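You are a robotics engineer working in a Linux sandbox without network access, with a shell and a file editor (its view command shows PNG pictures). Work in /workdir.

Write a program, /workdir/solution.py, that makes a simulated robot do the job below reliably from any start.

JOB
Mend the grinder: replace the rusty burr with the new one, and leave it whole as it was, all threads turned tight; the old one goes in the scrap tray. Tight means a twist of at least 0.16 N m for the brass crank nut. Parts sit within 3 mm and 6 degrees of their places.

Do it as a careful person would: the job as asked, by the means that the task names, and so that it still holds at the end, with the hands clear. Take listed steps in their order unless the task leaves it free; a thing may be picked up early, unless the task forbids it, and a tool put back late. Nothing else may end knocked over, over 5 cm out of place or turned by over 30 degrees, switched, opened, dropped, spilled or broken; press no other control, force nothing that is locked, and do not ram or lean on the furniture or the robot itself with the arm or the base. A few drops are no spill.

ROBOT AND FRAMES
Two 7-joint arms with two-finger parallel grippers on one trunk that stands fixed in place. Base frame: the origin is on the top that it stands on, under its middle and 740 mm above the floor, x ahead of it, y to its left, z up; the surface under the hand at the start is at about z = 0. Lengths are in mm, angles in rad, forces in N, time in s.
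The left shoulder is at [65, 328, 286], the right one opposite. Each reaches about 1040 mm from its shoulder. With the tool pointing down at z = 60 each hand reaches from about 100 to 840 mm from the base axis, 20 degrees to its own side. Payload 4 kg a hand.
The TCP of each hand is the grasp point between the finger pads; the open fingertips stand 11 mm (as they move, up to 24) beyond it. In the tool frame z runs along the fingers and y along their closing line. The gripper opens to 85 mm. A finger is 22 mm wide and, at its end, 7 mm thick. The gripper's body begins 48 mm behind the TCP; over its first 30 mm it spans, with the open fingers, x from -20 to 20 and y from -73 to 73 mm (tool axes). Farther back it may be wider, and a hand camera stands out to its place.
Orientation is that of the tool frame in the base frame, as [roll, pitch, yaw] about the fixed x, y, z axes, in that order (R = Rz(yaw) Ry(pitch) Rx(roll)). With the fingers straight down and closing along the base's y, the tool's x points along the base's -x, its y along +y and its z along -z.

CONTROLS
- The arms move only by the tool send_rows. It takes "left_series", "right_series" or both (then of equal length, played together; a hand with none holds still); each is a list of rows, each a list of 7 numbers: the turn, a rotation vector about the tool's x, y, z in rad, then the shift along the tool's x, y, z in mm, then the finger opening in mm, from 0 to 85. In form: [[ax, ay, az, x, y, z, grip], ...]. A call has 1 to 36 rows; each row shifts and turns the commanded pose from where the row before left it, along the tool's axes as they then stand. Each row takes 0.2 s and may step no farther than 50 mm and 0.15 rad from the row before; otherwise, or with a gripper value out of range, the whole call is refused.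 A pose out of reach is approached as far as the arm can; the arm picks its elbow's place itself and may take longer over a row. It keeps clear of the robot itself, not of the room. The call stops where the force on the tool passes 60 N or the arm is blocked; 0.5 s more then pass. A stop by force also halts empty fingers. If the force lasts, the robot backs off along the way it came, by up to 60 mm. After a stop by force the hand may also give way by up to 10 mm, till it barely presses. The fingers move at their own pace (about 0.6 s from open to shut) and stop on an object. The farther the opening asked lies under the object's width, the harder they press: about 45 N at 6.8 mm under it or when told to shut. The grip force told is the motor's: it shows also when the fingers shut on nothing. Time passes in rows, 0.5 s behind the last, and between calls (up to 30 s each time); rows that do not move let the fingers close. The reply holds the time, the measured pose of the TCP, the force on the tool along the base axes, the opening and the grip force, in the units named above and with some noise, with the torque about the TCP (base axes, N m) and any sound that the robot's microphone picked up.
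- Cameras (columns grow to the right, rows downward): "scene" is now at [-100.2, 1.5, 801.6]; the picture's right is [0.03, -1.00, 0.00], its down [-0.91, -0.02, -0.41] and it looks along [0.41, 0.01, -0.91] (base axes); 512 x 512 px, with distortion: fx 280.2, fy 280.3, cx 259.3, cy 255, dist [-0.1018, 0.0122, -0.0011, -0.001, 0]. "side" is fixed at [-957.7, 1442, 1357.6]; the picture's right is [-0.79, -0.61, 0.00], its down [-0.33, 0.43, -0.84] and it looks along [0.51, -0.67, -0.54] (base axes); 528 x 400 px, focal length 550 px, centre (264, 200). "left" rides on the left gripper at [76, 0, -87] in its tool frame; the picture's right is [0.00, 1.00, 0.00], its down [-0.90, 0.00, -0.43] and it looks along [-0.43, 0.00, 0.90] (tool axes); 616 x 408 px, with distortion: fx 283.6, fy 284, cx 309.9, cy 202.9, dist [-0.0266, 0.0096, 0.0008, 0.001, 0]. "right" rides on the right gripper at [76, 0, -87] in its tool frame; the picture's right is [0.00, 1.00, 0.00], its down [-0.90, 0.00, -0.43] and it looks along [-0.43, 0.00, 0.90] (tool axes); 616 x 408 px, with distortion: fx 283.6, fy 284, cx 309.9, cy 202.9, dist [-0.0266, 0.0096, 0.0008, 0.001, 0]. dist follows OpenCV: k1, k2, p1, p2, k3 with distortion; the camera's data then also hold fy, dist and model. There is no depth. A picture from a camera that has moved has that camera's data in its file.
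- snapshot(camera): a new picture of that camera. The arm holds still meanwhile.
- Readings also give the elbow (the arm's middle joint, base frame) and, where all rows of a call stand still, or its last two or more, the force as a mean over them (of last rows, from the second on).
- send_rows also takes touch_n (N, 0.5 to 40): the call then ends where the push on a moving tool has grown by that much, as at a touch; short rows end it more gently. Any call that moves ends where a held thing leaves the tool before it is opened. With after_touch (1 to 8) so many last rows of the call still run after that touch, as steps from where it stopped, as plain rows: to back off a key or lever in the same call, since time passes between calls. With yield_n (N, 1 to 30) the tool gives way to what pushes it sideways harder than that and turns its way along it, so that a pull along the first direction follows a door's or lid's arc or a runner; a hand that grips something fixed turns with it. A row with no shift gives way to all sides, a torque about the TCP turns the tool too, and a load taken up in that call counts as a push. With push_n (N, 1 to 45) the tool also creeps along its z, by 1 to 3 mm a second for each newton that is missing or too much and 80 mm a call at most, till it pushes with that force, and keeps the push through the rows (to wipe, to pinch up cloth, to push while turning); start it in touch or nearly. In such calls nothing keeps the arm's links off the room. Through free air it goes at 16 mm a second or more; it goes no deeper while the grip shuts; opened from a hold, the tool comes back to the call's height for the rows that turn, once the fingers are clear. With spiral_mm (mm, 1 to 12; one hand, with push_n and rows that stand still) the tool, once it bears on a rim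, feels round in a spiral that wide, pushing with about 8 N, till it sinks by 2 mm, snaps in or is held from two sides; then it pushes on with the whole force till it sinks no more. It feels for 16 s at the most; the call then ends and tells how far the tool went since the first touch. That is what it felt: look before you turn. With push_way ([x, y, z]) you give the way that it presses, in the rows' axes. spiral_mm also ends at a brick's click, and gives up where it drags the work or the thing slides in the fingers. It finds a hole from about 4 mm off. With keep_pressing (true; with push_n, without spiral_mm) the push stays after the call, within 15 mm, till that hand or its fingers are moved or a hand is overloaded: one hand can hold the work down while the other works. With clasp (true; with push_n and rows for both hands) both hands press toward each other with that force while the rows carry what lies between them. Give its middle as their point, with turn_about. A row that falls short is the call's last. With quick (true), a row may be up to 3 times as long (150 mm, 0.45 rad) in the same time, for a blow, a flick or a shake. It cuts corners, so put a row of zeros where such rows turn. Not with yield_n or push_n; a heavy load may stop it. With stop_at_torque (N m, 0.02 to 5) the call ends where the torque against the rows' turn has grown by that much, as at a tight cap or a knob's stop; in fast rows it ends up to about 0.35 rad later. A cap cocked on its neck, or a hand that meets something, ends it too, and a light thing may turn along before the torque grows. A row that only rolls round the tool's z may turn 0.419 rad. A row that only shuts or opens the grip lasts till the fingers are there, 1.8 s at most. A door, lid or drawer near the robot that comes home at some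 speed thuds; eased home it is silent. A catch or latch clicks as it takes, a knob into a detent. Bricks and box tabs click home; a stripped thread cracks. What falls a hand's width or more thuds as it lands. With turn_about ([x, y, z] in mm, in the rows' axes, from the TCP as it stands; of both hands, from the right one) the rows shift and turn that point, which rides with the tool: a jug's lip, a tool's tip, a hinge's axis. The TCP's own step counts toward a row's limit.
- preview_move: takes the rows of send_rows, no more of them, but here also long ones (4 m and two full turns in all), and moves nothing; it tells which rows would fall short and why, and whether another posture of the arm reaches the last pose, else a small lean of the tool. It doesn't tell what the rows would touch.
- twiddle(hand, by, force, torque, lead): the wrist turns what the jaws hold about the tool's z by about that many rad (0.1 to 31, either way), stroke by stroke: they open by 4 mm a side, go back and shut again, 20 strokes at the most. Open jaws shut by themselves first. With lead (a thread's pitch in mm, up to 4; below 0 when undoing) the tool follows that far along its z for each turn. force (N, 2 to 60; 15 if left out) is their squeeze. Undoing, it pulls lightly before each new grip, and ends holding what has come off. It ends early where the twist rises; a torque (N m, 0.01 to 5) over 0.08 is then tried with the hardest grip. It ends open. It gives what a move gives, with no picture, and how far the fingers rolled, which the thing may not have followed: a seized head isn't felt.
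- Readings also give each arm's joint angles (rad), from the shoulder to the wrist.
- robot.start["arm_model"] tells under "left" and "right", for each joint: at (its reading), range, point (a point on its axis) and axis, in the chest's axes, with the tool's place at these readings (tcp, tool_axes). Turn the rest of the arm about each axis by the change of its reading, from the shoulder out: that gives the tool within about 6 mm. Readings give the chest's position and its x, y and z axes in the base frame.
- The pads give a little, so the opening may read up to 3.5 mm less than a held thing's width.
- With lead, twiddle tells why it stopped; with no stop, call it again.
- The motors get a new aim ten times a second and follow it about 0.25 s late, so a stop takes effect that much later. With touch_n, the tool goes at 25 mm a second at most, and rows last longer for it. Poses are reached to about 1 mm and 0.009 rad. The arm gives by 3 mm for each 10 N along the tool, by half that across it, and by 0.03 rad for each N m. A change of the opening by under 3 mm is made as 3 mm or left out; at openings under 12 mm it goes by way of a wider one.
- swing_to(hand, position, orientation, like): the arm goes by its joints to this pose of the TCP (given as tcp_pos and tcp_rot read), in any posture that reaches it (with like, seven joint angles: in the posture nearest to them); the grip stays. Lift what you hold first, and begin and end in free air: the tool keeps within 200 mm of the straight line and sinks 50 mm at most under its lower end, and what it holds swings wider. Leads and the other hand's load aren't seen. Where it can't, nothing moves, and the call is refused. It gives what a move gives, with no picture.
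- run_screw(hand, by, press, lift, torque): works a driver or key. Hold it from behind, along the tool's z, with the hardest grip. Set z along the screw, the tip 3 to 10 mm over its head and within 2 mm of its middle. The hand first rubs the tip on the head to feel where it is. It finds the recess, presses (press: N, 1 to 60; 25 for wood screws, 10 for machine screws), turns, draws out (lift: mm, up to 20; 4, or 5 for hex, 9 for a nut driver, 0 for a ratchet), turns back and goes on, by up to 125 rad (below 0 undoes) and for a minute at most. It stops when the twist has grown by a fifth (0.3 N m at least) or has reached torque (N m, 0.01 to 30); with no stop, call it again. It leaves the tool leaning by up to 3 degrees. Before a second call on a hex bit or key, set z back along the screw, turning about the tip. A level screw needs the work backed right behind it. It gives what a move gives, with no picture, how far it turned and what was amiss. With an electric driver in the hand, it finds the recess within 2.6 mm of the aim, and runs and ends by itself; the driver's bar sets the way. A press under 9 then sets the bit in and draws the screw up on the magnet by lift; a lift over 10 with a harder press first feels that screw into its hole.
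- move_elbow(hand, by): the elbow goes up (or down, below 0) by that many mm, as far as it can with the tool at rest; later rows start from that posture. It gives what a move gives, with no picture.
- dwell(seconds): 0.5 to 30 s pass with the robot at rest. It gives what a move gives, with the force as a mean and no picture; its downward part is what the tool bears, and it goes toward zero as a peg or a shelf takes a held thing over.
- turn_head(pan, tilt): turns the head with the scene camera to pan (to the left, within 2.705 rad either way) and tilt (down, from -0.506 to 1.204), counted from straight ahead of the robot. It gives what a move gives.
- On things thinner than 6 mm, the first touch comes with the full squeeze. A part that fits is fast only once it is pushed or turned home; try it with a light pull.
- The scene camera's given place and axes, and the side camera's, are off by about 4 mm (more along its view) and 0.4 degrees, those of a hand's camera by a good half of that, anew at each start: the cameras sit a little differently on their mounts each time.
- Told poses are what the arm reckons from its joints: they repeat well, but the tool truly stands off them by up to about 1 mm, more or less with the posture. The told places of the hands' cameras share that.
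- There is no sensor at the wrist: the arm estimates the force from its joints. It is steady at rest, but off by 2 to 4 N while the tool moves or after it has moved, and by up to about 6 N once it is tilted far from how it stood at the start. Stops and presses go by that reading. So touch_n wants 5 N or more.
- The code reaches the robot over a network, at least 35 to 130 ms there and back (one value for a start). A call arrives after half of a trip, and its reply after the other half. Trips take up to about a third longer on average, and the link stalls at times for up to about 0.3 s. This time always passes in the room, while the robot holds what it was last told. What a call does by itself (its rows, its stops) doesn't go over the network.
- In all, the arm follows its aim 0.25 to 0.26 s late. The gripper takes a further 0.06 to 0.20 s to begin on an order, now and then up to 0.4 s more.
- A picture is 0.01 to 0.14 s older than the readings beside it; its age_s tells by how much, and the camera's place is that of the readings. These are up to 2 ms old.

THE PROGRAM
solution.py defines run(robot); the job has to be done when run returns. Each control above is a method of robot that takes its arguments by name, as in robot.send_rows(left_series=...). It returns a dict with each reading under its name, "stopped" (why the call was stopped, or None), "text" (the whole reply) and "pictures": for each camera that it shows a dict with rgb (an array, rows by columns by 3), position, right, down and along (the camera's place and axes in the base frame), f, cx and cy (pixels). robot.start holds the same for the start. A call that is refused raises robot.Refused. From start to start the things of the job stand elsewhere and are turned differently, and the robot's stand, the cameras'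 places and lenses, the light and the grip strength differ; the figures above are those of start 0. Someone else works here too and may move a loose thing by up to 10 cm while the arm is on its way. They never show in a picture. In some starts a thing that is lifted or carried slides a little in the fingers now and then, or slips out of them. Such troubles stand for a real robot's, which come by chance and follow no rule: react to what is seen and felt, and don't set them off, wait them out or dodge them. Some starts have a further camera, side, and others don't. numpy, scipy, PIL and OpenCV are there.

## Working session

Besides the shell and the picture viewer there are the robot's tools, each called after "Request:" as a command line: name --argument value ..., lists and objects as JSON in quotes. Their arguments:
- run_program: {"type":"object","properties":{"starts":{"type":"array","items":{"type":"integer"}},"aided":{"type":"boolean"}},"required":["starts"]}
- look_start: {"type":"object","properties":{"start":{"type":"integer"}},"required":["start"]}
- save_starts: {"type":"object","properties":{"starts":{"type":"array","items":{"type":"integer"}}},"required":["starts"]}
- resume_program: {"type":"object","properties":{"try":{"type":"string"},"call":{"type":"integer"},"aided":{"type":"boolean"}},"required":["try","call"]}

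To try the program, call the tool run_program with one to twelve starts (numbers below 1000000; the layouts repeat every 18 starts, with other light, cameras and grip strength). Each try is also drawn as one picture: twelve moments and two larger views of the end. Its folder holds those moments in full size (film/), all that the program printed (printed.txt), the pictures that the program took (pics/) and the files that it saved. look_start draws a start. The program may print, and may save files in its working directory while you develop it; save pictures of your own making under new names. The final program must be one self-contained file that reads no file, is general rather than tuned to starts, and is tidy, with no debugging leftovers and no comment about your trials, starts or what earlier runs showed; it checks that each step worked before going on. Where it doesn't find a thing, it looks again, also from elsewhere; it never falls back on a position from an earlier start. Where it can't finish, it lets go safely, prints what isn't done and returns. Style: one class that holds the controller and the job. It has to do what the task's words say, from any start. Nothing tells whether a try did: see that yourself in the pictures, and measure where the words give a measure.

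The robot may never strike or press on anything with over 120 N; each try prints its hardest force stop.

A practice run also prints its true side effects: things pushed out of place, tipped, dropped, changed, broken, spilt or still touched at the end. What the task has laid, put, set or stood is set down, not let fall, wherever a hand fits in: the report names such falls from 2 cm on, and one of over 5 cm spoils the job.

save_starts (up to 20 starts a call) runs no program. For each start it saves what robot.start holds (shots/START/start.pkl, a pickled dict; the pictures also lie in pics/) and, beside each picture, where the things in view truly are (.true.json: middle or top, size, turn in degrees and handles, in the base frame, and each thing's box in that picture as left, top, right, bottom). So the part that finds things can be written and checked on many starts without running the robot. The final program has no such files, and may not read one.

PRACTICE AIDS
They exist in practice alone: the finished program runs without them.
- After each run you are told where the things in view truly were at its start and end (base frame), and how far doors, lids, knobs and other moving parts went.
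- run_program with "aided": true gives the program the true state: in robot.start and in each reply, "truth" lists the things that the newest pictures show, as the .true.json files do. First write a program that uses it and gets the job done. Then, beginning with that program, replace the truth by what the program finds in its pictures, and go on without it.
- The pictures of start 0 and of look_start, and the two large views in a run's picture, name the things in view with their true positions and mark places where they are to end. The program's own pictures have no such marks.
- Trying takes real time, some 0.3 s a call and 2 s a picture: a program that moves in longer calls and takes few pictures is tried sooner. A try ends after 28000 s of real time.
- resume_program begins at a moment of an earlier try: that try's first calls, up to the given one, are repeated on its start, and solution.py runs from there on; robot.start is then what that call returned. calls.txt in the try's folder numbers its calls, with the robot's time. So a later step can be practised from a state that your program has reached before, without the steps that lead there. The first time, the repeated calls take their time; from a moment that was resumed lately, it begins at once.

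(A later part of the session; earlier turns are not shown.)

```bash
cd /workdir && ls && cat build.sh && wc -l src/*.py
```

```text
build.sh
dev
pics
runs
shots
solution.py
src
src_bak1
src_bak2
src_bak3
src_bak4
src_bak5
src_bak6
src_bak7
src_bak8
start0
#!/bin/bash
cd /workdir
cat src/head.py src/geom.py src/models.py src/vision.py src/motion.py src/find.py src/job.py > solution.py
if [ "$1" = dev ]; then
python3 - >> solution.py <<'PY'
import re
s=open('/workdir/src/find.py').read()+open('/workdir/src/job.py').read()
skip='leeway wood_tone scrapped look is_round colour_fit sight over aim_at choose_grip places cell map_table seat record hiders lock grasp_pose clear_height upright run persist lose roll regrip free_places fit_hold'.split()
print('\n\nDEV_METHODS =',[n for n in re.findall(r'\n    def (\w+)\(self',s) if n not in skip]+['travel'])
PY
cat dev/log.py >> solution.py; [ -n "$2" ] && cat "$2" >> solution.py
else cat src/tail.py >> solution.py; fi
python3 -c "import solution"
  309 src/find.py
   38 src/geom.py
   85 src/head.py
  424 src/job.py
  130 src/models.py
  234 src/motion.py
    4 src/tail.py
  241 src/vision.py
 1465 total
```

```bash
cd /workdir && cat src/job.py
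```

```text
    # ------------------------------------------------------------------ handling parts

    def grasp_pose(self, grip):
        """The tool's pose in the frame of the part that it grasps."""
        return self.pose(grip.tcp, grip.yaw * UP) @ self.pose(turn=(0, grip.lean, 0)) @ DOWN

    def clear_height(self, name):
        """How high a part's foot has to be for it and the fingers to be clear of the grinder."""
        return self.SHAFT_TOP + (26 if name in ('nut', 'crank') else 14)

    def choose_grip(self, name, unsure):
        """The grip for a loose part: the usual one, unless its lie is unsure or another suits the arm far better."""
        grips, pose = self.shapes[name].grips, self.at[name]
        yaws = YAWS if self.is_round(name) else [self.yaw_of(pose)]
        costs = [self.yaw_costs(pose[:3, 3], yaws, self.grasp_pose(grip), 70, [name]).min() + 3 * abs(grip.lean)
                 for grip in grips]
        costs[0] += np.inf if unsure else -10
        return grips[np.argmin(costs)]

    def aim_at(self, name, yaw):
        """The tool's pose for the chosen grip of a part; a round part is taken as if it stood at this yaw."""
        pose, grasp = self.at[name], self.grasp_pose(self.grip)
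        level = self.pose(pose[:3, 3], (yaw if self.is_round(name) else self.yaw_of(pose)) * UP)
        if name != 'crank':
            self.at[name] = level
        elif name in self.fitted:
            return self.raised(level @ grasp, grasp[0, 3] * pose[2, 0] - 1.5)
        return level @ grasp

    def approach(self, name):
        """Bring the open fingers round a part. A fallen one that looks different each time is taken by feel."""
        on_grinder = name in self.fitted
        skip = [name] + ['body', *self.fitted] * on_grinder
        if name not in self.at:
            self.search(name)
        for attempt in range(5):
            unsure = name == self.fallen and attempt == 3
            self.grip = self.GRIPS[name] if on_grinder else self.choose_grip(name, unsure)
            if self.opening != self.grip.wide:
                self.jaws(self.grip.wide)
            place, grasp = self.at[name][:3, 3], self.grasp_pose(self.grip)
            rise = max(225 - place[2] - grasp[2, 3], 40) if on_grinder else 70
            yaw = self.yaw_of(self.best_yaw(place, grasp, rise, skip, swing=np.pi / 2 * (name == 'nut' and on_grinder)))
            self.travel(self.raised(self.aim_at(name, yaw), rise))
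            if unsure or self.find(name):
                goal = self.aim_at(name, yaw)
                self.move([self.raised(goal, rise)])
                self.move([self.raised(goal, 20)], 10.0, touch_n=8)
                self.centre(self.raised(goal, 18), np.zeros(3))
                if on_grinder or self.grip is not self.GRIPS[name] or self.find(name, 2.5):
                    break
        else:
            raise self.Setback(f'the {name} does not stay in its place')
        self.aim_at(name, yaw)
        if self.follow([goal], 3.0, touch_n=7) and self.tool()[2, 3] > goal[2, 3] + self.leeway(2):
            raise self.Setback(f'the fingers met something above the {name}')

    def leeway(self, usual):
        """How far a measure may be off; more so with a grip that only carries a fallen part."""
        return usual + 4 * (self.fallen is not None and self.grip is not self.shapes[self.fallen].grips[0])

    def close_on(self, name, opening=None):
        self.jaws(opening or self.grip.shut)
        if abs(self.reading('gripper_width') - self.grip.width) > self.leeway(2.5):
            self.jaws(self.grip.wide)
            raise self.Setback(f'the fingers did not close on the {name}')
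        self.held, self.hold = name, inv(self.tool()) @ self.at[name]
        self.hold[1, 3] = inv(self.grasp_pose(self.grip))[1, 3]

    def upright(self, place=None):
        """The tool pose that holds the part upright, with its foot at this place or where it is."""
        pose = self.aim @ self.hold
        return self.pose(pose[:3, 3] if place is None else place, self.yaw_of(pose) * UP) @ inv(self.hold)

    def draw_off(self):
        """Lift the held part straight up the shaft."""
        name, start = self.held, (self.aim @ self.hold)[:3, 3]
        self.move([self.upright(start + 0.5 * UP)], 3.0)
        for _ in range(4):
            if not self.follow([self.upright([*start[:2], self.clear_height(name)])], 5.0, touch_n=12):
                del self.fitted[name]
                return
            self.follow([self.upright([*start[:2], self.at[name][2, 3] - 1])], 2.0, touch_n=8)
        self.follow([self.upright(start)], 3.0, touch_n=8)
        raise self.Setback(f'the {name} sticks on the shaft')

    def take(self, name):
        """Pick a part up, from the grinder or the table. One that is needed but lies badly is first stood up."""
        for _ in range(8):
            if self.held and self.grip is not self.GRIPS[name] and name != 'old burr':
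                self.put_aside()
            if self.held:
                return
            self.approach(name)
            if name == 'nut' and name in self.fitted:
                self.unscrew()
            else:
                self.close_on(name)
            if self.grip is not self.GRIPS[name]:
                self.move([self.raised(self.aim, 80)], 12.0)
                self.hold = self.hold @ self.shapes[name].lie @ inv(self.grip.then.lie)
                self.shapes[name] = self.grip.then
                continue
            self.fallen = None
            if name in self.fitted:
                self.draw_off()
            else:
                self.move([self.raised(self.aim, 45)], 12.0)
            self.measure_hold(self.look())
        raise self.Setback(f'the {name} does not stay upright')

    def let_go(self, name, opening=None):
        """Open the fingers and draw them up."""
        self.held = None
        self.jaws(opening or self.grip.wide)
        height = 225 if name in self.fitted else self.aim[2, 3] + 70
        self.move([self.raised(self.aim, max(height - self.aim[2, 3], 30))], 10.0, touch_n=10)

    def set_down(self, pose, opening=None):
        """Stand the held part at this pose, by touch. One that has slid in the fingers comes to rest earlier."""
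        name, goal = self.held, pose @ inv(self.hold)
        self.move([self.raised(goal, 14)], 10.0, touch_n=8)
        for force, early in ((6, 5), (9, 12)):
            touched = self.follow([self.raised(goal, -8)], 2.0, touch_n=force)
            if touched and self.at[name][2, 3] < pose[2, 3] + early:
                self.at[name] = pose
                return self.let_go(name, opening)
        raise self.Setback(f'the {name} did not come to rest at the height expected')

    def free_places(self, name):
        """Bare places for a part, with their costs: near the grinder, but clear of everything and of the edges."""
        places = self.places(15)
        cells = self.cell(places)
        size = {'nut': 20, 'hopper': 30}.get(name, 55)
        room = self.distance(places + 10 * UP) - size
        cost = (np.maximum(85 - room, 0) / 20) ** 2 + (np.maximum(size + 20 - self.pick(self.bare, cells), 0) / 8) ** 2
        cost += (np.maximum(160 - self.pick(self.inland, cells), 0) / 40) ** 2
        cost += norm(places - self.at['body'][:3, 3], axis=1) / 120
        to_shoulder = self.shoulder * [1, 1, 0] - places
        from_trunk = np.min([norm(places + share * to_shoulder, axis=1) for share in (0, 0.2, 0.4)], 0)
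        cost += (np.maximum(230 - from_trunk, 0) / 25) ** 2
        for height in (40, self.CLEAR):
            cost += self.posture(np.array([self.pose(place + height * UP) @ DOWN for place in places]))[0]
        for height in (300, 450, 600):
            cost += (np.maximum(150 - self.distance(places + height * UP), 0) / 25) ** 2
        waiting = 'new burr' in self.at and 'new burr' not in (*self.fitted, name)
        for pose in self.awkward + ([self.at['new burr']] if waiting else []):
            cost += (np.maximum(170 - norm(places[:, :2] - pose[:2, 3], axis=1), 0) / 40) ** 2
        for _ in range(12):
            place = places[cost.argmin()]
            yield cost.min(), place
            cost[norm(places - place, axis=1) < 50] = np.inf

    def put_aside(self):
        """Stand the held part on a free place of the table, where it is also easily taken again."""
        name, shape = self.held, self.shapes[self.held]
        corners = np.vstack(shape.solids)
        middle = self.pose((corners.min(0) + corners.max(0)) * [-0.5, -0.5, 0])
        options = []
        for cost, place in self.free_places(name):
            later = self.yaw_costs(place, YAWS, middle @ self.grasp_pose(shape.grips[0]), 70, [name])
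            costs = self.yaw_costs(place, YAWS, middle @ inv(self.hold), 60)
            costs += later.min() if self.is_round(name) else later
            options.append((cost + costs.min() / 2, self.pose(place, YAWS[costs.argmin()] * UP) @ middle))
        pose = min(options, key=lambda option: option[0])[1]
        self.travel(self.raised(pose @ inv(self.hold), 50))
        self.set_down(pose)
        self.find(name)

    def scrapped(self):
        loose = 'old burr' not in (self.held, *self.fitted)
        return loose and self.over('tray', self.at['old burr'][None, :3, 3], (46, 31))[0]

    def scrap(self):
        """Take the old burr and stand it in the tray, unless it is seen to lie there."""
        if self.scrapped() and self.find('tray') and self.scrapped():
            self.fallen = None
            return
        self.take('old burr')
        if 'tray' not in self.at:
            self.search('tray')
        for _ in range(5):
            tray = self.at['tray']
            pose = self.best_yaw(tray[:3, 3] + self.TRAY_FLOOR * UP, inv(self.hold), 110, ['tray'],
                                 3 * np.cos(YAWS - self.yaw_of(tray)) ** 2)
            self.travel(self.raised(pose @ inv(self.hold), 110))
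            if self.find('tray'):
                pose[:2, 3] = self.at['tray'][:2, 3] - 6 * pose[:2, 0]
                pose[2, 3] = self.TRAY_FLOOR
                self.move([self.raised(pose @ inv(self.hold), rise) for rise in (110, 50)], 10.0, touch_n=10)
                if self.find('tray', 5.0):
                    break
        else:
            raise self.Setback('the tray does not stay in its place')
        self.set_down(pose, self.grip.width + 9)
        self.find('old burr')
        if not self.scrapped():
            raise self.Setback('the old burr is not in the tray')
        self.fallen = None

    def slide_on(self):
        """Put the held part on the shaft and push it down to its seat; the nut goes as far as the thread."""
        name = self.held
        high, entry = self.clear_height(name), self.ENTRY[name]
        home = self.SEAT[name] + {'nut': 11, 'hopper': 3}.get(name, 6)
        for _ in range(4):
            pose = self.seat(name)
            if name != 'crank':
                pose = self.best_yaw(pose[:3, 3], inv(self.hold), high - pose[2, 3], ['body', *self.fitted],
                                     swing=np.pi / 2 * (name == 'nut'))
            self.travel(self.raised(pose, high - pose[2, 3]) @ inv(self.hold))
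            if self.find('body'):
                break
        else:
            raise self.Setback('the grinder does not stay in its place')
        yaw = self.yaw_of(self.seat(name) if name == 'crank' else pose)

        def tool_at(height, offset=(0, 0)):
            return self.pose(self.at['body'][:3, 3] + height * UP, yaw * UP) @ self.pose((*offset, 0)) @ inv(self.hold)

        offsets = [(0, 0), (0, 0), (0.8, 0), (-0.8, 0), (0, 0.8), (0, -0.8), (1.6, 0), (-1.6, 0)]
        for attempt, offset in enumerate(offsets):
            if attempt % 2 == 0:
                self.move([tool_at(entry + 8 if attempt else high)], 6.0)
                view = self.look()
                self.measure_hold(view)
                if not self.locate(view, 'body', 30):
                    raise self.Setback('the grinder is not where it was')
            self.move([tool_at(entry + 8, offset)], 8.0, touch_n=10)
            self.centre(tool_at(entry + 3, offset), self.hold[:3, 3])
            for force in (6, 10):
                self.follow([tool_at(self.SEAT[name] - 5, offset)], 3.0, touch_n=force)
                height = self.at[name][2, 3] - self.at['body'][2, 3]
                if height < home or height > entry - 3:
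                    break
            if height < home:
                self.fitted[name] = inv(self.at['body']) @ self.seat(name)
                return
            self.follow([self.raised(self.aim, entry + 4 - height)], 4.0, touch_n=15)
        raise self.Setback(f'the {name} does not go on')

    def settle_crank(self):
        """Let go of the crank with its hub caught on the shaft's shoulder, where it sags least."""
        for tilt in (0.03, 0.03, 0.015, 0.0, 0.015):
            if not self.held:
                self.approach('crank')
                self.close_on('crank')
                level = self.seat('crank') @ inv(self.hold)
                self.move([self.raised(level, 2), self.raised(level, 11)], 3.0)
                self.follow([self.raised(level, -5)], 3.0, touch_n=6)
            top = self.pose(12.7 * UP)
            start, hand = self.aim @ self.hold @ top, inv(self.hold @ top)
            wiggle = [(4, tilt, yaw) for yaw in (0.05, -0.05, 0.03, 0)]
            for motion in ([(0, 0, 0)], [(4, tilt, 0)], wiggle, [(1, tilt + 0.015, 0)]):
                self.move([start @ self.pose((2, 0, -press), (0, nod, yaw)) @ hand for press, nod, yaw in motion], 1.0)
            self.let_go('crank')
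            self.find('crank')
            turn = self.between(self.seat('crank'), self.at['crank'])[0]
            if turn[1] < 0.054 and abs(turn[2]) < 0.04:
                return

    # ------------------------------------------------------------------ the nut

    def roll(self, angle, press=0.0):
        """Push the hand ahead by press, and roll it about its own axis; an angle above zero tightens."""
        start = self.aim @ self.pose(press * UP)
        self.move([start @ self.pose(turn=share * angle * UP) for share in (0, 0.5, 1)])

    def regrip(self, middle, lead, turns):
        """Open the fingers and roll them to the yaw middle + lead, round the nut that is turns off its seat."""
        self.held = None
        self.jaws(38)
        self.roll(self.wrap(self.split(self.aim)[0] - middle) - lead)
        self.at['nut'] = self.pose(self.seat('nut')[:3, 3] + turns * self.PITCH * UP, (middle + lead) * UP)
        self.move([self.at['nut'] @ self.grasp_pose(self.grip)])

    def comes_off(self):
        """Pull at the held nut, by less than the grinder weighs. Returns whether it followed."""
        start, height = self.aim, self.tool()[2, 3]
        self.move([self.raised(start, 5)], 2.0)
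        if self.tool()[2, 3] > height + 2.2:
            return True
        self.move([start])
        return False

    def unscrew(self):
        """Turn the nut, half a turn a stroke, until it has come off its thread and is held."""
        middle = self.split(self.aim)[0]
        loose = (self.at['nut'][2, 3] - self.seat('nut')[2, 3]) / self.PITCH
        for turns in np.arange(np.clip(np.floor(loose - 1), 0, self.TURNS), self.TURNS + 4, 0.5):
            self.regrip(middle, -np.pi / 2, min(turns, self.TURNS + 0.5))
            self.close_on('nut')
            self.roll(-np.pi)
            if turns >= self.TURNS and self.comes_off():
                return
        raise self.Setback('the nut does not come off')

    def twist(self):
        """Turn the nut on by one of its flats, with a firm grip. Returns the highest twist that it bore.

        The torque reading varies with the joint angles, so that of the same turn with open jaws is taken off.
        """
        start, torques = self.aim, np.zeros((2, 9))
        for gripping in (0, 1):
            if gripping:
                self.move([start])
                self.close_on('nut')
            for step in range(9):
                self.move([start @ self.pose(turn=0.065 * (step + 1) * UP)])
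                torques[gripping, step] = self.reading('torque')[2]
        return np.convolve(torques[1] - torques[0], [0.5, 0.5], 'valid').max()

    def screw_on(self):
        """Turn the nut, which is held on the start of its thread, down until it is tight."""
        middle = self.split(self.aim)[0]
        self.roll(np.pi / 2)
        for turns in np.arange(self.TURNS - 0.25, -4, -0.5):
            self.regrip(middle, np.pi / 2, max(turns, 0))
            self.close_on('nut', 27)
            self.roll(np.pi / 2 if 0 < turns < 0.5 else np.pi, 1.0)
            if turns < 0.5:
                self.regrip(middle, 0.0, 0.0)
                if self.twist() >= self.TIGHT + 0.06:
                    return self.let_go('nut')
        raise self.Setback('the nut does not become tight')

    # ------------------------------------------------------------------ the job

    def prepare(self):
        """Get both arms out of the way, find the things and choose the arm on the leaflet's open side."""
        for hand in ('left', 'right'):
            self.rest(hand)
        missing = ['leaflet', 'body', 'tray', 'new burr']
        for pan, tilt in ((0.0, 1.0), (0.35, 0.9), (-0.35, 0.9)):
            if missing:
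                found = self.survey(missing, pan, tilt)
                missing = [name for name in missing if name not in found]
        side = self.at['body'][1, 3] if 'body' in self.at else 0.0
        side -= self.at['leaflet'][1, 3] if 'leaflet' in self.at else 0.0
        self.hand, idle = ('left', 'right') if side > 0 else ('right', 'left')
        self.shoulder = self.chain(self.hand, self.REST)[0][1]
        self.at['idle hand'] = self.tool(idle)
        self.aim = self.goal = self.tool()

    def remove(self, name):
        self.take(name)
        self.put_aside()

    def install(self, name):
        self.take(name)
        self.slide_on()
        if name == 'crank':
            return self.settle_crank()
        if name == 'nut':
            self.screw_on()
        else:
            self.let_go(name)
        self.find(name)
        turn, shift = self.between(self.seat(name), self.at[name])
        if shift[2] > 2.6 or norm(turn[:2]) > 0.07:
            raise self.Setback(f'the {name} is not down on its seat')

    def recover(self):
        """Get the hand into free air after a setback, and find what was lost."""
        self.aim = self.tool()
        if self.held in self.fitted:
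            self.let_go(self.held)
        if not self.held:
            self.jaws(min(self.reading('gripper_width') + 12, 85))
        for height in (240, 190, 140):
            above = self.raised(self.aim, max(height - self.aim[2, 3], 0))
            if self.reachable([above]):
                self.follow([above], 8.0, touch_n=15)
                break
        if np.abs(self.reading('joint angles')[[0, 2]]).max() > 2.3:
            self.move([self.raised(self.aim, 400 - self.aim[2, 3])])
            self.rest(self.hand)
        if self.fallen and not self.held:
            self.jaws(85)
            self.seek(self.fallen)

    def persist(self, action, *arguments):
        """Try a step until it works. After the same setback twice, a held part is set down to be gripped anew."""
        troubles = []
        while len(troubles) < 10:
            try:
                if troubles:
                    self.recover()
                if self.held and troubles and troubles[-2:].count(troubles[-1]) == 2:
                    self.put_aside()
                return action(*arguments)
            except self.Setback as setback:
                troubles.append(str(setback))
                print(f'Setback: {setback}.')
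                if not isinstance(setback, self.Lost):
                    self.awkward.append(self.goal)
        raise self.Failed(troubles[-1])

    def withdraw(self):
        """Set down what is still held, and take the hand out of the way."""
        self.fallen = None
        self.recover()
        if self.held:
            self.put_aside()
        self.travel(self.chain(self.hand, self.REST)[1])

    def run(self):
        steps = [('finding the grinder', self.calibrate)]
        steps += [(f'taking off the {name}', self.remove, name) for name in ('nut', 'crank', 'hopper')]
        steps += [('scrapping the old burr', self.scrap)]
        steps += [(f'fitting the {name}', self.install, name) for name in ('new burr', 'hopper', 'crank', 'nut')]
        try:
            self.prepare()
            while steps:
                self.persist(*steps[0][1:])
                steps.pop(0)
            print('The grinder is mended.')
        except (self.Failed, self.robot.Refused) as failure:
            print(f'Stopped: {failure}. Not done: {", ".join(step[0] for step in steps)}.')
        try:
            if self.hand:
                self.persist(self.withdraw)
        except (self.Failed, self.robot.Refused) as failure:
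            print(f'The hand stays where it is: {failure}.')
```

```bash
cd /workdir && ls runs/053_start119 runs/053_start119/* | head -40; cat dev/lg.sh; grep -n "settle_crank\|> install\|> screw_on" runs/053_start119/log.txt
```

```text
runs/053_start119/calls.txt
runs/053_start119/film.png
runs/053_start119/log.txt
runs/053_start119/printed.txt
runs/053_start119/solution.py
runs/053_start119/v_001.pkl
runs/053_start119/v_002.pkl
runs/053_start119/v_003.pkl
runs/053_start119/v_004.pkl
runs/053_start119/v_005.pkl
runs/053_start119/v_006.pkl
runs/053_start119/v_007.pkl
runs/053_start119/v_008.pkl
runs/053_start119/v_009.pkl
runs/053_start119/v_010.pkl
runs/053_start119/v_011.pkl
runs/053_start119/v_012.pkl
runs/053_start119/v_013.pkl
runs/053_start119/v_014.pkl
runs/053_start119/v_015.pkl
runs/053_start119/v_016.pkl
runs/053_start119/v_017.pkl
runs/053_start119/v_018.pkl
runs/053_start119/v_019.pkl
runs/053_start119/v_020.pkl
runs/053_start119/v_021.pkl
runs/053_start119/v_022.pkl
runs/053_start119/v_023.pkl
runs/053_start119/v_024.pkl
runs/053_start119/v_025.pkl
runs/053_start119/v_026.pkl
runs/053_start119/v_027.pkl
runs/053_start119/v_028.pkl
runs/053_start119/v_029.pkl
runs/053_start119/v_030.pkl
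runs/053_start119/v_031.pkl
runs/053_start119/v_032.pkl
runs/053_start119/v_033.pkl
runs/053_start119/v_034.pkl
runs/053_start119/v_035.pkl
#!/bin/bash
# usage: lg.sh run_start from to
awk -v a=${2:-0} -v b=${3:-99999} '$1>=a && $1<=b' /workdir/runs/$1/log.txt | grep -v -e '> travel' -e '= True' | sed -e 's/  */ /g' -e 's/\[ /[/g' -e 's/ \]/]/g' -e 's/send_ro //' | cut -c1-${4:-210}
386: 329.3  > install new burr
461: 372.2  > install hopper
536: 412.4  > install crank
604: 446.0   > settle_crank
622: 456.6  > install nut
679: 489.6   > screw_on
```

```bash
cd /workdir && cat src/head.py src/find.py
```

```text
"""Replace the rusty burr of a spice grinder with the new one, and put the grinder together again.

Lengths are in mm and angles in rad. A pose is a 4 x 4 matrix in the base frame; the origin of a
thing lies on its axis, at its foot.
"""
from types import SimpleNamespace

import cv2
import numpy as np
from numpy.linalg import inv, norm
from scipy.ndimage import maximum_filter1d
from scipy.optimize import least_squares
from scipy.spatial import ConvexHull
from scipy.spatial.transform import Rotation


UP = np.array([0.0, 0.0, 1.0])
DOWN = np.diag([-1.0, 1.0, -1.0, 1.0])
YAWS = np.arange(36) * np.pi / 18


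class Mender:
    """The controller and the job."""

    class Setback(Exception):
        """A step went wrong, but may be tried again."""

    class NoWay(Setback):
        """The arm cannot get to a pose, and has not moved."""

    class Lost(Setback):
        """A part is no longer where it was held or put."""

    class Failed(Exception):
        """The job cannot go on."""

    UPPER_ARM, FOREARM, HAND = 420.8, 314.3, 309.6
    REST = [0.15, 0.0, 0.0, 1.2, 0.0, 1.94, 1.57]
    TRAY_FLOOR, PLATE, SHAFT_TOP = 4.0, 72.0, 172.0
    PITCH, TURNS, TIGHT = 1.25, 6.0, 0.16
    CLEAR = 270.0

    # The height of each part's foot on the grinder, and the height where it first has to fit.
    SEAT = {'old burr': 75.0, 'new burr': 75.0, 'hopper': 72.0, 'crank': 145.0, 'nut': 158.0}
    ENTRY = {'new burr': 172.0, 'hopper': 88.0, 'crank': 172.0, 'nut': 172.0}

    # The hand leans to take a burr, as the shaft would meet its palm.
    BURR_GRIP = SimpleNamespace(yaw=0.0, lean=0.675, tcp=(5.3, 0, 27.0), wide=62, shut=36, width=43.6)
    GRIPS = {
        'nut': SimpleNamespace(yaw=0.0, lean=0.0, tcp=(0, 0, 25.5), wide=50, shut=20, width=29.6),
        'crank': SimpleNamespace(yaw=0.0, lean=0.0, tcp=(25.5, 0, 25.0), wide=34, shut=0, width=13.0),
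        'hopper': SimpleNamespace(yaw=0.0, lean=0.0, tcp=(0, 0, 67.0), wide=80, shut=51, width=58.0),
        'old burr': BURR_GRIP, 'new burr': BURR_GRIP,
    }

    # Further points to grip, with the width there: upright, fallen and across the axis, fallen and along the axis.
    BURR_CONTACTS = [((0, 0, 6.5), 43.6), ((0, 0, 6.5), 43.6), ((0, 0, 11), 22.0)]
    CONTACTS = {
        'nut': [((0, 0, 10), 29.6), ((0, 0, 10), 29.6), ((0, 0, 7.5), 15.0)],
        'crank': [((72.5, 0, 24.5), 24.0), ((72.5, 0, 24.5), 24.0), ((72.5, 0, 20), 39.5)],
        'hopper': [((0, 0, 58), 58.0), ((0, 0, 11), 52.8), ((0, 0, 33), 65.7)],
        'old burr': BURR_CONTACTS, 'new burr': BURR_CONTACTS,
    }

    # Balls that cover the hand and its cameras: x, y, z in the tool frame, and radius.
    HAND_BALLS = np.array([
        [0, 30, 5, 16], [0, -30, 5, 16], [0, 50, -35, 24], [0, -50, -35, 24], [0, 42, -65, 30], [0, -42, -65, 30],
        [0, 0, -95, 45], [0, 0, -145, 48], [0, 0, -200, 48], [0, 0, -255, 52], [0, 0, -310, 58],
        [80, 0, -95, 28], [60, 25, -165, 32], [60, -25, -165, 32]], float)

    def __init__(self, robot):
        self.robot = robot
        self.readings = dict(robot.start)
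        self.shapes = self.build_shapes()
        self.lies = {name: self.build_lies(name) for name in self.GRIPS}
        self.hand = self.shoulder = self.aim = self.goal = None
        self.opening = 85.0
        self.mount = np.eye(4)
        self.wood = self.table = self.bare = self.inland = None
        self.at = {}
        self.fitted = {name: self.pose(self.SEAT[name] * UP) for name in ('old burr', 'hopper', 'crank', 'nut')}
        self.crank_yaw = None
        self.grip = self.held = self.hold = self.fallen = None
        self.awkward = []

    # ------------------------------------------------------------------ finding things

    def look(self):
        picture = self.call('snapshot', camera=self.hand)['pictures'][self.hand]
        return self.develop(picture, self.tool(), self.reading('gripper_width'))

    def places(self, step):
        """Places all over the table."""
        low, high = self.table.min((0, 1)), self.table.max((0, 1))
        places = self.grid(np.arange(low[0], high[0], step), np.arange(low[1], high[1], step), [0])
        return places[self.pick(self.inland, self.cell(places)) > 10]

    @staticmethod
    def cell(places):
        """The column and row of places in the maps of the table."""
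        return (places[..., 1::-1] + [900, 0]) / 10

    def map_table(self, view):
        """The table's outline, and maps of the distance from it and from anything that isn't bare wood."""
        cells = self.grid(np.arange(0, 1400, 10), np.arange(-900, 900, 10), [0])

        def patches(material):
            image = np.uint8(self.pick(view.maps[material], self.project(view, cells)) > 0.5).reshape(140, 180)
            return cv2.morphologyEx(cv2.medianBlur(image, 3), cv2.MORPH_OPEN, np.ones((5, 5)))

        sure, labels = patches('sure wood') > 0, cv2.connectedComponents(patches('wood'))[1]
        if not sure.any():
            raise self.Failed('no table is in sight')
        wood = labels == np.bincount(labels[sure]).argmax()
        self.table = cv2.convexHull(cells[(wood & sure).ravel(), :2].astype(np.float32))
        corners = np.rint(self.cell(self.table[:, 0])).astype(np.int32)
        inside = cv2.fillConvexPoly(np.zeros(wood.shape, np.uint8), corners, 1)
        framed = (np.pad(image.astype(np.uint8), 1) for image in (wood & inside, inside))
        self.bare, self.inland = (10 * cv2.distanceTransform(image, cv2.DIST_L2, 5)[1:-1, 1:-1] for image in framed)

    def survey(self, names, pan=0.0, tilt=1.0):
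        """Look for these things with the head's camera. Returns those that it found."""
        self.call('turn_head', pan=pan, tilt=tilt)
        view = self.develop(self.call('snapshot', camera='scene')['pictures']['scene'])
        if self.table is None:
            self.map_table(view)
        found = []
        for name in names:
            step, least = {'leaflet': (20, 0.3), 'body': (10, 0.25), 'tray': (14, 0.35)}.get(name, (6, 0.4))
            larger = {'leaflet': [], 'body': ['leaflet']}.get(name, ['leaflet', 'body'])
            clear = self.mask(view, [other for other in larger if other in self.at])
            pose, score = self.spot(view, name, self.places(step), step, clear)
            if score > least:
                if name == 'leaflet':
                    poses = [pose @ self.pose((x, 0, 0), yaw * UP) for x in (-50, 0, 50) for yaw in (-0.04, 0, 0.04)]
                    pose = self.shift_onto_edges(view, name, poses, 30, clear)
                self.record(name, pose)
                found.append(name)
        return found

    def seat(self, name):
        """A part's pose on the grinder."""
        return self.at['body'] @ self.pose(self.SEAT[name] * UP, (self.crank_yaw or 0.0) * (name == 'crank') * UP)

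    def record(self, name, pose):
        """Note where a thing is; what sits on the grinder goes with it."""
        if name == 'body' and name in self.at:
            quarters = np.round(self.wrap(self.yaw_of(self.at[name]) - self.yaw_of(pose)) / (np.pi / 2))
            pose = pose @ self.pose(turn=quarters * np.pi / 2 * UP)
        self.at[name] = pose
        if name == 'body':
            self.at.update({part: pose @ place for part, place in self.fitted.items()})

    def hiders(self, view, name):
        """The things that may stand in front of this one, or be taken for it: all but those just behind it."""
        if name == 'body':
            return [self.held] if self.held else []
        others = [other for other in self.at if other not in (name, 'tray', 'idle hand')]
        if name == 'tray':
            return [other for other in others if other != 'old burr' or self.held == other]
        if name not in self.at:
            return others
        place = self.at[name][:3, 3]
        away = self.unit((place - view.camera[:3, 3]) * [1, 1, 0])
        corners = {other: self.apply(self.at[other], np.vstack(self.shapes[other].bulk)) - place for other in others}
        return [other for other, points in corners.items()
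                if (points @ away).min() < 0 or norm(points, axis=1).min() > 90]

    def lock(self, view, name, poses, reach, clear):
        """Fit a standing thing's outline, starting near these poses. Returns its pose and the share that fits."""
        pose = self.shift_onto_edges(view, name, poses, reach, clear)
        height = 3.0 if self.crank_yaw is None else 0.6
        if name == 'body':
            for _ in range(2):
                pose, share = self.refine(view, name, pose, [3, 3, height, 1e-4, 1e-4, 0.04], clear)
                clear = clear * self.mask(view, self.fitted, pose @ inv(self.at['body']))
            return pose, share
        return self.refine(view, name, pose, [3, 3, height, 1e-4, 1e-4, 1e-4 if self.is_round(name) else 0.05], clear)

    def is_round(self, name):
        return len(self.shapes[name].yaws) == 1

    def sight(self, view, name, places, clear):
        """Find a thing among the places by its colours, and then fit its outline."""
        pose, score = self.spot(view, name, places, 5.0, clear)
        if score < 0.08:
            return pose, 0.0
        turns = np.arange(-4, 5) * 0.05 if name in ('tray', 'crank') else self.shapes[name].yaws
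        reach = 24 if name == 'tray' else 12 if name in ('body', 'hopper', self.fallen) else 8
        return self.lock(view, name, [pose @ self.pose(turn=turn * UP) for turn in turns], reach, clear)

    def over(self, name, places, half):
        """Which of the places lie over a thing's level top of this half length and width."""
        if name not in self.at:
            return np.zeros(len(places), bool)
        return (np.abs(self.apply(inv(self.at[name]), places)[:, :2]) < half).all(1)

    def identify(self, view, name, places, pose, share):
        """Look for a better fit than this of a fallen part: any way up, on the table, in the tray or on the grinder."""
        places = places[~self.over('body', places, 24)]
        in_tray, on_plate = self.over('tray', places, (58, 43)), self.over('body', places, 60)
        fits = [(share, self.shapes[name], pose, self.colour_fit(view, name, pose, view.clear))]
        for height, chosen in ((0.0, ~(in_tray | on_plate)), (self.TRAY_FLOOR, in_tray), (self.PLATE, on_plate)):
            hiders = [other for other in self.hiders(view, name) if other != 'body' or height < self.PLATE]
            clear = self.mask(view, hiders)
            for shape in self.lies[name]:
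                self.shapes[name] = shape
                pose, share = self.sight(view, name, places[chosen] + height * UP, clear)
                fits.append((share, shape, pose, self.colour_fit(view, name, pose, clear)))
        share, self.shapes[name], pose, _ = max(fits, key=lambda fit: fit[0] + 0.25 * fit[3] * (fit[0] > 0.45))
        return pose, share

    def locate(self, view, name, reach=140.0):
        """Find the grinder, or a loose thing, within reach of where it was. Returns whether it was seen."""
        clear = self.mask(view, self.hiders(view, name))
        places = self.places(7 if name in ('body', 'tray') else 4)
        pose, share = None, 0.0
        if name in self.at:
            places = places[norm(places[:, :2] - self.at[name][:2, 3], axis=1) < reach]
            pose, share = self.lock(view, name, [self.at[name]], 4, clear)
        if name == self.fallen:
            pose, share = self.identify(view, name, places, pose, share)
        elif share < 0.8:
            pose, share = max((pose, share), self.sight(view, name, places, clear), key=lambda fit: fit[1])
        if share > 0.5:
            self.record(name, pose)
        return share > 0.5

    def colour_fit(self, view, name, pose, clear, first=None):
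        return self.likeness(view, name, pose[None, :3, 3], self.yaw_of(pose), clear, first)[0]

    def on_shaft(self, view, name):
        """Find a part on the shaft, at its seat or above it. Returns whether it was seen."""
        clear = self.mask(view, ['nut'] if 'nut' in self.fitted and name != 'nut' else [])
        seat = self.at['body'] @ self.pose(self.SEAT[name] * UP)
        if name == 'crank':
            sag = self.pose(turn=(0, 0.07, 0))
            poses = [seat @ self.pose(turn=yaw * UP) @ sag for yaw in np.arange(120) * np.pi / 60]
            spread = [0.5, 0.5, 0.3, 0.01, 0.05, 0.05]
        elif name in ('nut', 'hopper'):
            poses = [self.raised(seat, height) for height in np.arange(0, 15, 1.5)]
            spread = [0.5, 0.5, 2, 0.01, 0.01, 1e-4]
        else:
            poses, spread = [seat], [0.5, 0.5, 0.2, 1e-4, 1e-4, 1e-4]
        pose, share = self.refine(view, name, self.shift_onto_edges(view, name, poses, 0.7, clear), spread, clear)
        colour = self.colour_fit(view, name, pose, clear, first=1)
        enough = {'hopper': 0.68, 'old burr': 0.2, 'new burr': 0.35}.get(name, 0.5)
        if share < (enough if colour > 0.3 or name == 'crank' else 0.7):
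            return False
        pose[:2, 3] = seat[:2, 3]
        self.at[name], self.fitted[name] = pose, inv(self.at['body']) @ pose
        self.fallen = None
        return True

    def overlook(self, place, height=270.0, anew=False):
        """Look down on a place from this height, the hand leaning where it has to; anew means from another side."""
        holds = [self.pose(height * UP, (0, lean, 0)) @ DOWN for lean in (0.0, 0.35, 0.675)]
        extra = 8 * anew * self.ramp(np.cos(YAWS - self.split(self.aim)[0]), 0, 1)
        tools = np.array([self.best_yaw(place * [1, 1, 0], hold, 0, extra=extra) @ hold for hold in holds])
        self.travel(tools[(self.unease(tools) + [0, 0.5, 1]).argmin()])
        return self.look()

    def glance(self, name, place):
        """Look for a thing from above a place, if the arm gets there. A fallen part has to show twice at one spot."""
        for again in range(4):
            try:
                view = self.overlook(place, anew=again > 0)
            except self.NoWay:
                return again > 0
            if not self.locate(view, name, np.inf):
                return False
            if name != self.fallen or again and norm(self.at[name][:2, 3] - place[:2]) < 25:
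                return True
            place = self.at[name][:3, 3]
        return False

    def search(self, name):
        """Look for a thing from above its last place, then from the head, then all over the table."""
        if name in self.at and self.glance(name, self.at[name][:3, 3]):
            return
        if not self.held:
            self.travel(self.chain(self.hand, self.REST)[1])
            if self.survey([name]) and self.glance(name, self.at[name][:3, 3]):
                return
        places = self.places(170)
        places = places[(np.abs(norm(places[:, :2] - self.shoulder[:2], axis=1) - 510) < 300)
                        & (self.distance(places + 300 * UP) > 90) & (self.pick(self.inland, self.cell(places)) > 60)]
        while len(places):
            nearest = norm(places[:, :2] - self.aim[:2, 3], axis=1).argmin()
            if self.glance(name, places[nearest]):
                return
            places = np.delete(places, nearest, 0)
        raise self.Failed(f'the {name} is nowhere to be seen')

    def find(self, name, leeway=15.0):
        """See a thing from where the hand is, or else search for it. Returns whether it was where expected."""
        before, shape, view = self.at[name], self.shapes[name], self.look()
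        watched = 'body' if name in self.fitted else name
        if not self.locate(view, watched):
            self.search(watched)
            return False
        if name in self.fitted and not self.on_shaft(view, name):
            self.lose(name, 'is not on the shaft')
        turn, shift = self.between(before, self.at[name])
        return self.shapes[name] is shape and norm(shift) < leeway and (norm(turn) < 0.2 or self.is_round(name))

    def lose(self, name, how):
        """Note that a part has to be looked for, below its last place."""
        self.fallen, self.held = name, None
        self.fitted.pop(name, None)
        self.shapes[name] = self.lies[name][0]
        self.at[name] = self.pose(self.at[name][:3, 3] * [1, 1, 0])
        raise self.Lost(f'the {name} {how}')

    def seek(self, name):
        """Look for a lost part, first on the shaft if it was lost near the grinder."""
        if norm(self.at[name][:2, 3] - self.at['body'][:2, 3]) < 60:
            for look in (self.look, lambda: self.overlook(self.at['body'][:3, 3], 235)):
                view = look()
                if self.locate(view, 'body') and self.on_shaft(view, name):
                    return
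        self.search(name)

    def calibrate(self):
        """Find how the hand's camera sits on its mount, from views of the grinder as the hand rolls above it."""
        self.search('body')
        view = self.overlook(self.at['body'][:3, 3])
        views, seen = [], []
        yaw = self.split(self.aim)[0] - self.posture(self.aim[None])[1][0]
        for roll in (None, -1.9, 0.0, 1.9):
            if roll is not None:
                self.travel(self.pose(self.at['body'][:3, 3] + 235 * UP, (yaw + roll) * UP) @ DOWN)
                view = self.look()
            before = self.at['body']
            if not self.locate(view, 'body') or norm(self.at['body'][:2, 3] - before[:2, 3]) > 14:
                raise self.Setback('the grinder is not where it was')
            body = self.at['body']
            sightings = [(view, 'body', self.mask(view, self.fitted)), (view, 'nut', view.clear)]
            x, _ = self.fit(sightings, [3, 3, 3, 0.006, 0.006, 0.03], lambda x: [
                body @ self.pose(x[:3], x[3:]) @ self.pose(z * UP) for z in (0, self.SEAT['nut'])])
            views.append(view)
            seen.append(inv(view.camera) @ body @ self.pose(x[:3], x[3:]))
        marks = np.vstack([self.grid([-48, 48], [-48, 48], [72]), [self.SHAFT_TOP * UP] * 3])
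        spread = np.array([3, 3, 3, 0.005, 0.005, 0.005, 9, 9, 1, 0.1])
        upright = self.pose(body[:3, 3] * [1, 1, 0], self.yaw_of(body) * UP)

        def unpack(x):
            x = x * spread
            return self.pose(x[:3], x[3:6]), upright @ self.pose(x[6:9], x[9] * UP)

        def misses(x):
            mount, body = unpack(x)
            return np.ravel([self.apply(view.told @ mount @ pose, marks) - self.apply(body, marks)
                             for view, pose in zip(views, seen)])

        x = least_squares(lambda x: np.r_[misses(x) / 0.6, x], np.zeros(10)).x
        if misses(x).std() > 0.9:
            raise self.Setback('the views of the grinder do not agree')
        self.mount, body = unpack(x)
        self.record('body', body)
        for view in views:
            view.camera = view.told @ self.mount
        if not any(self.on_shaft(view, 'crank') for view in views):
            raise self.Setback('the crank is not to be seen on the grinder')
        self.crank_yaw = self.yaw_of(self.fitted['crank'])

    def fit_hold(self, view, pose, spread):
        """The held part's pose from its edges; spread bounds its shifts and turns at the fingertips."""
        tips = view.tool @ self.pose(15 * UP)

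        def arrange(x):
            return [tips @ self.pose(x[:3], x[3:]) @ inv(tips) @ pose]

        x, shares = self.fit([(view, self.held, view.clear)], spread, arrange)
        return arrange(x)[0], shares[0]

    def measure_hold(self, view):
        """See how the part sits in the fingers, which have sideways play: as deep as it did, unless it has slid."""
        name, expected = self.held, view.tool @ self.hold
        across, closing, along = view.tool[:3, :3].T
        deeper = self.pose(2 * along) @ expected
        near = [self.shift_onto_edges(view, name, [expected], 3.5, view.clear, np.array([across, play * closing]))
                for play in (0.2, 1.0)]
        far = self.shift_onto_edges(view, name, [deeper], 6, view.clear, np.array([0.5 * across, along]))
        pose, share = max((self.fit_hold(view, start, [1.5, 0.7, 0.2, 0.002, 0.01, 0.002]) for start in near),
                          key=lambda fit: fit[1])
        slid, better = self.fit_hold(view, far, [1.5, 0.7, 2.0, 0.002, 0.02, 0.002])
        if name != 'crank' and abs((slid[:3, 3] - expected[:3, 3]) @ along + 0.8) > 2.2 and better > share + 0.1:
            pose = slid
        if max(share, better) < 0.35:
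            raise self.Setback(f'the {name} does not sit in the fingers as it should')
        self.hold = inv(view.tool) @ pose
        self.at[name] = pose
```

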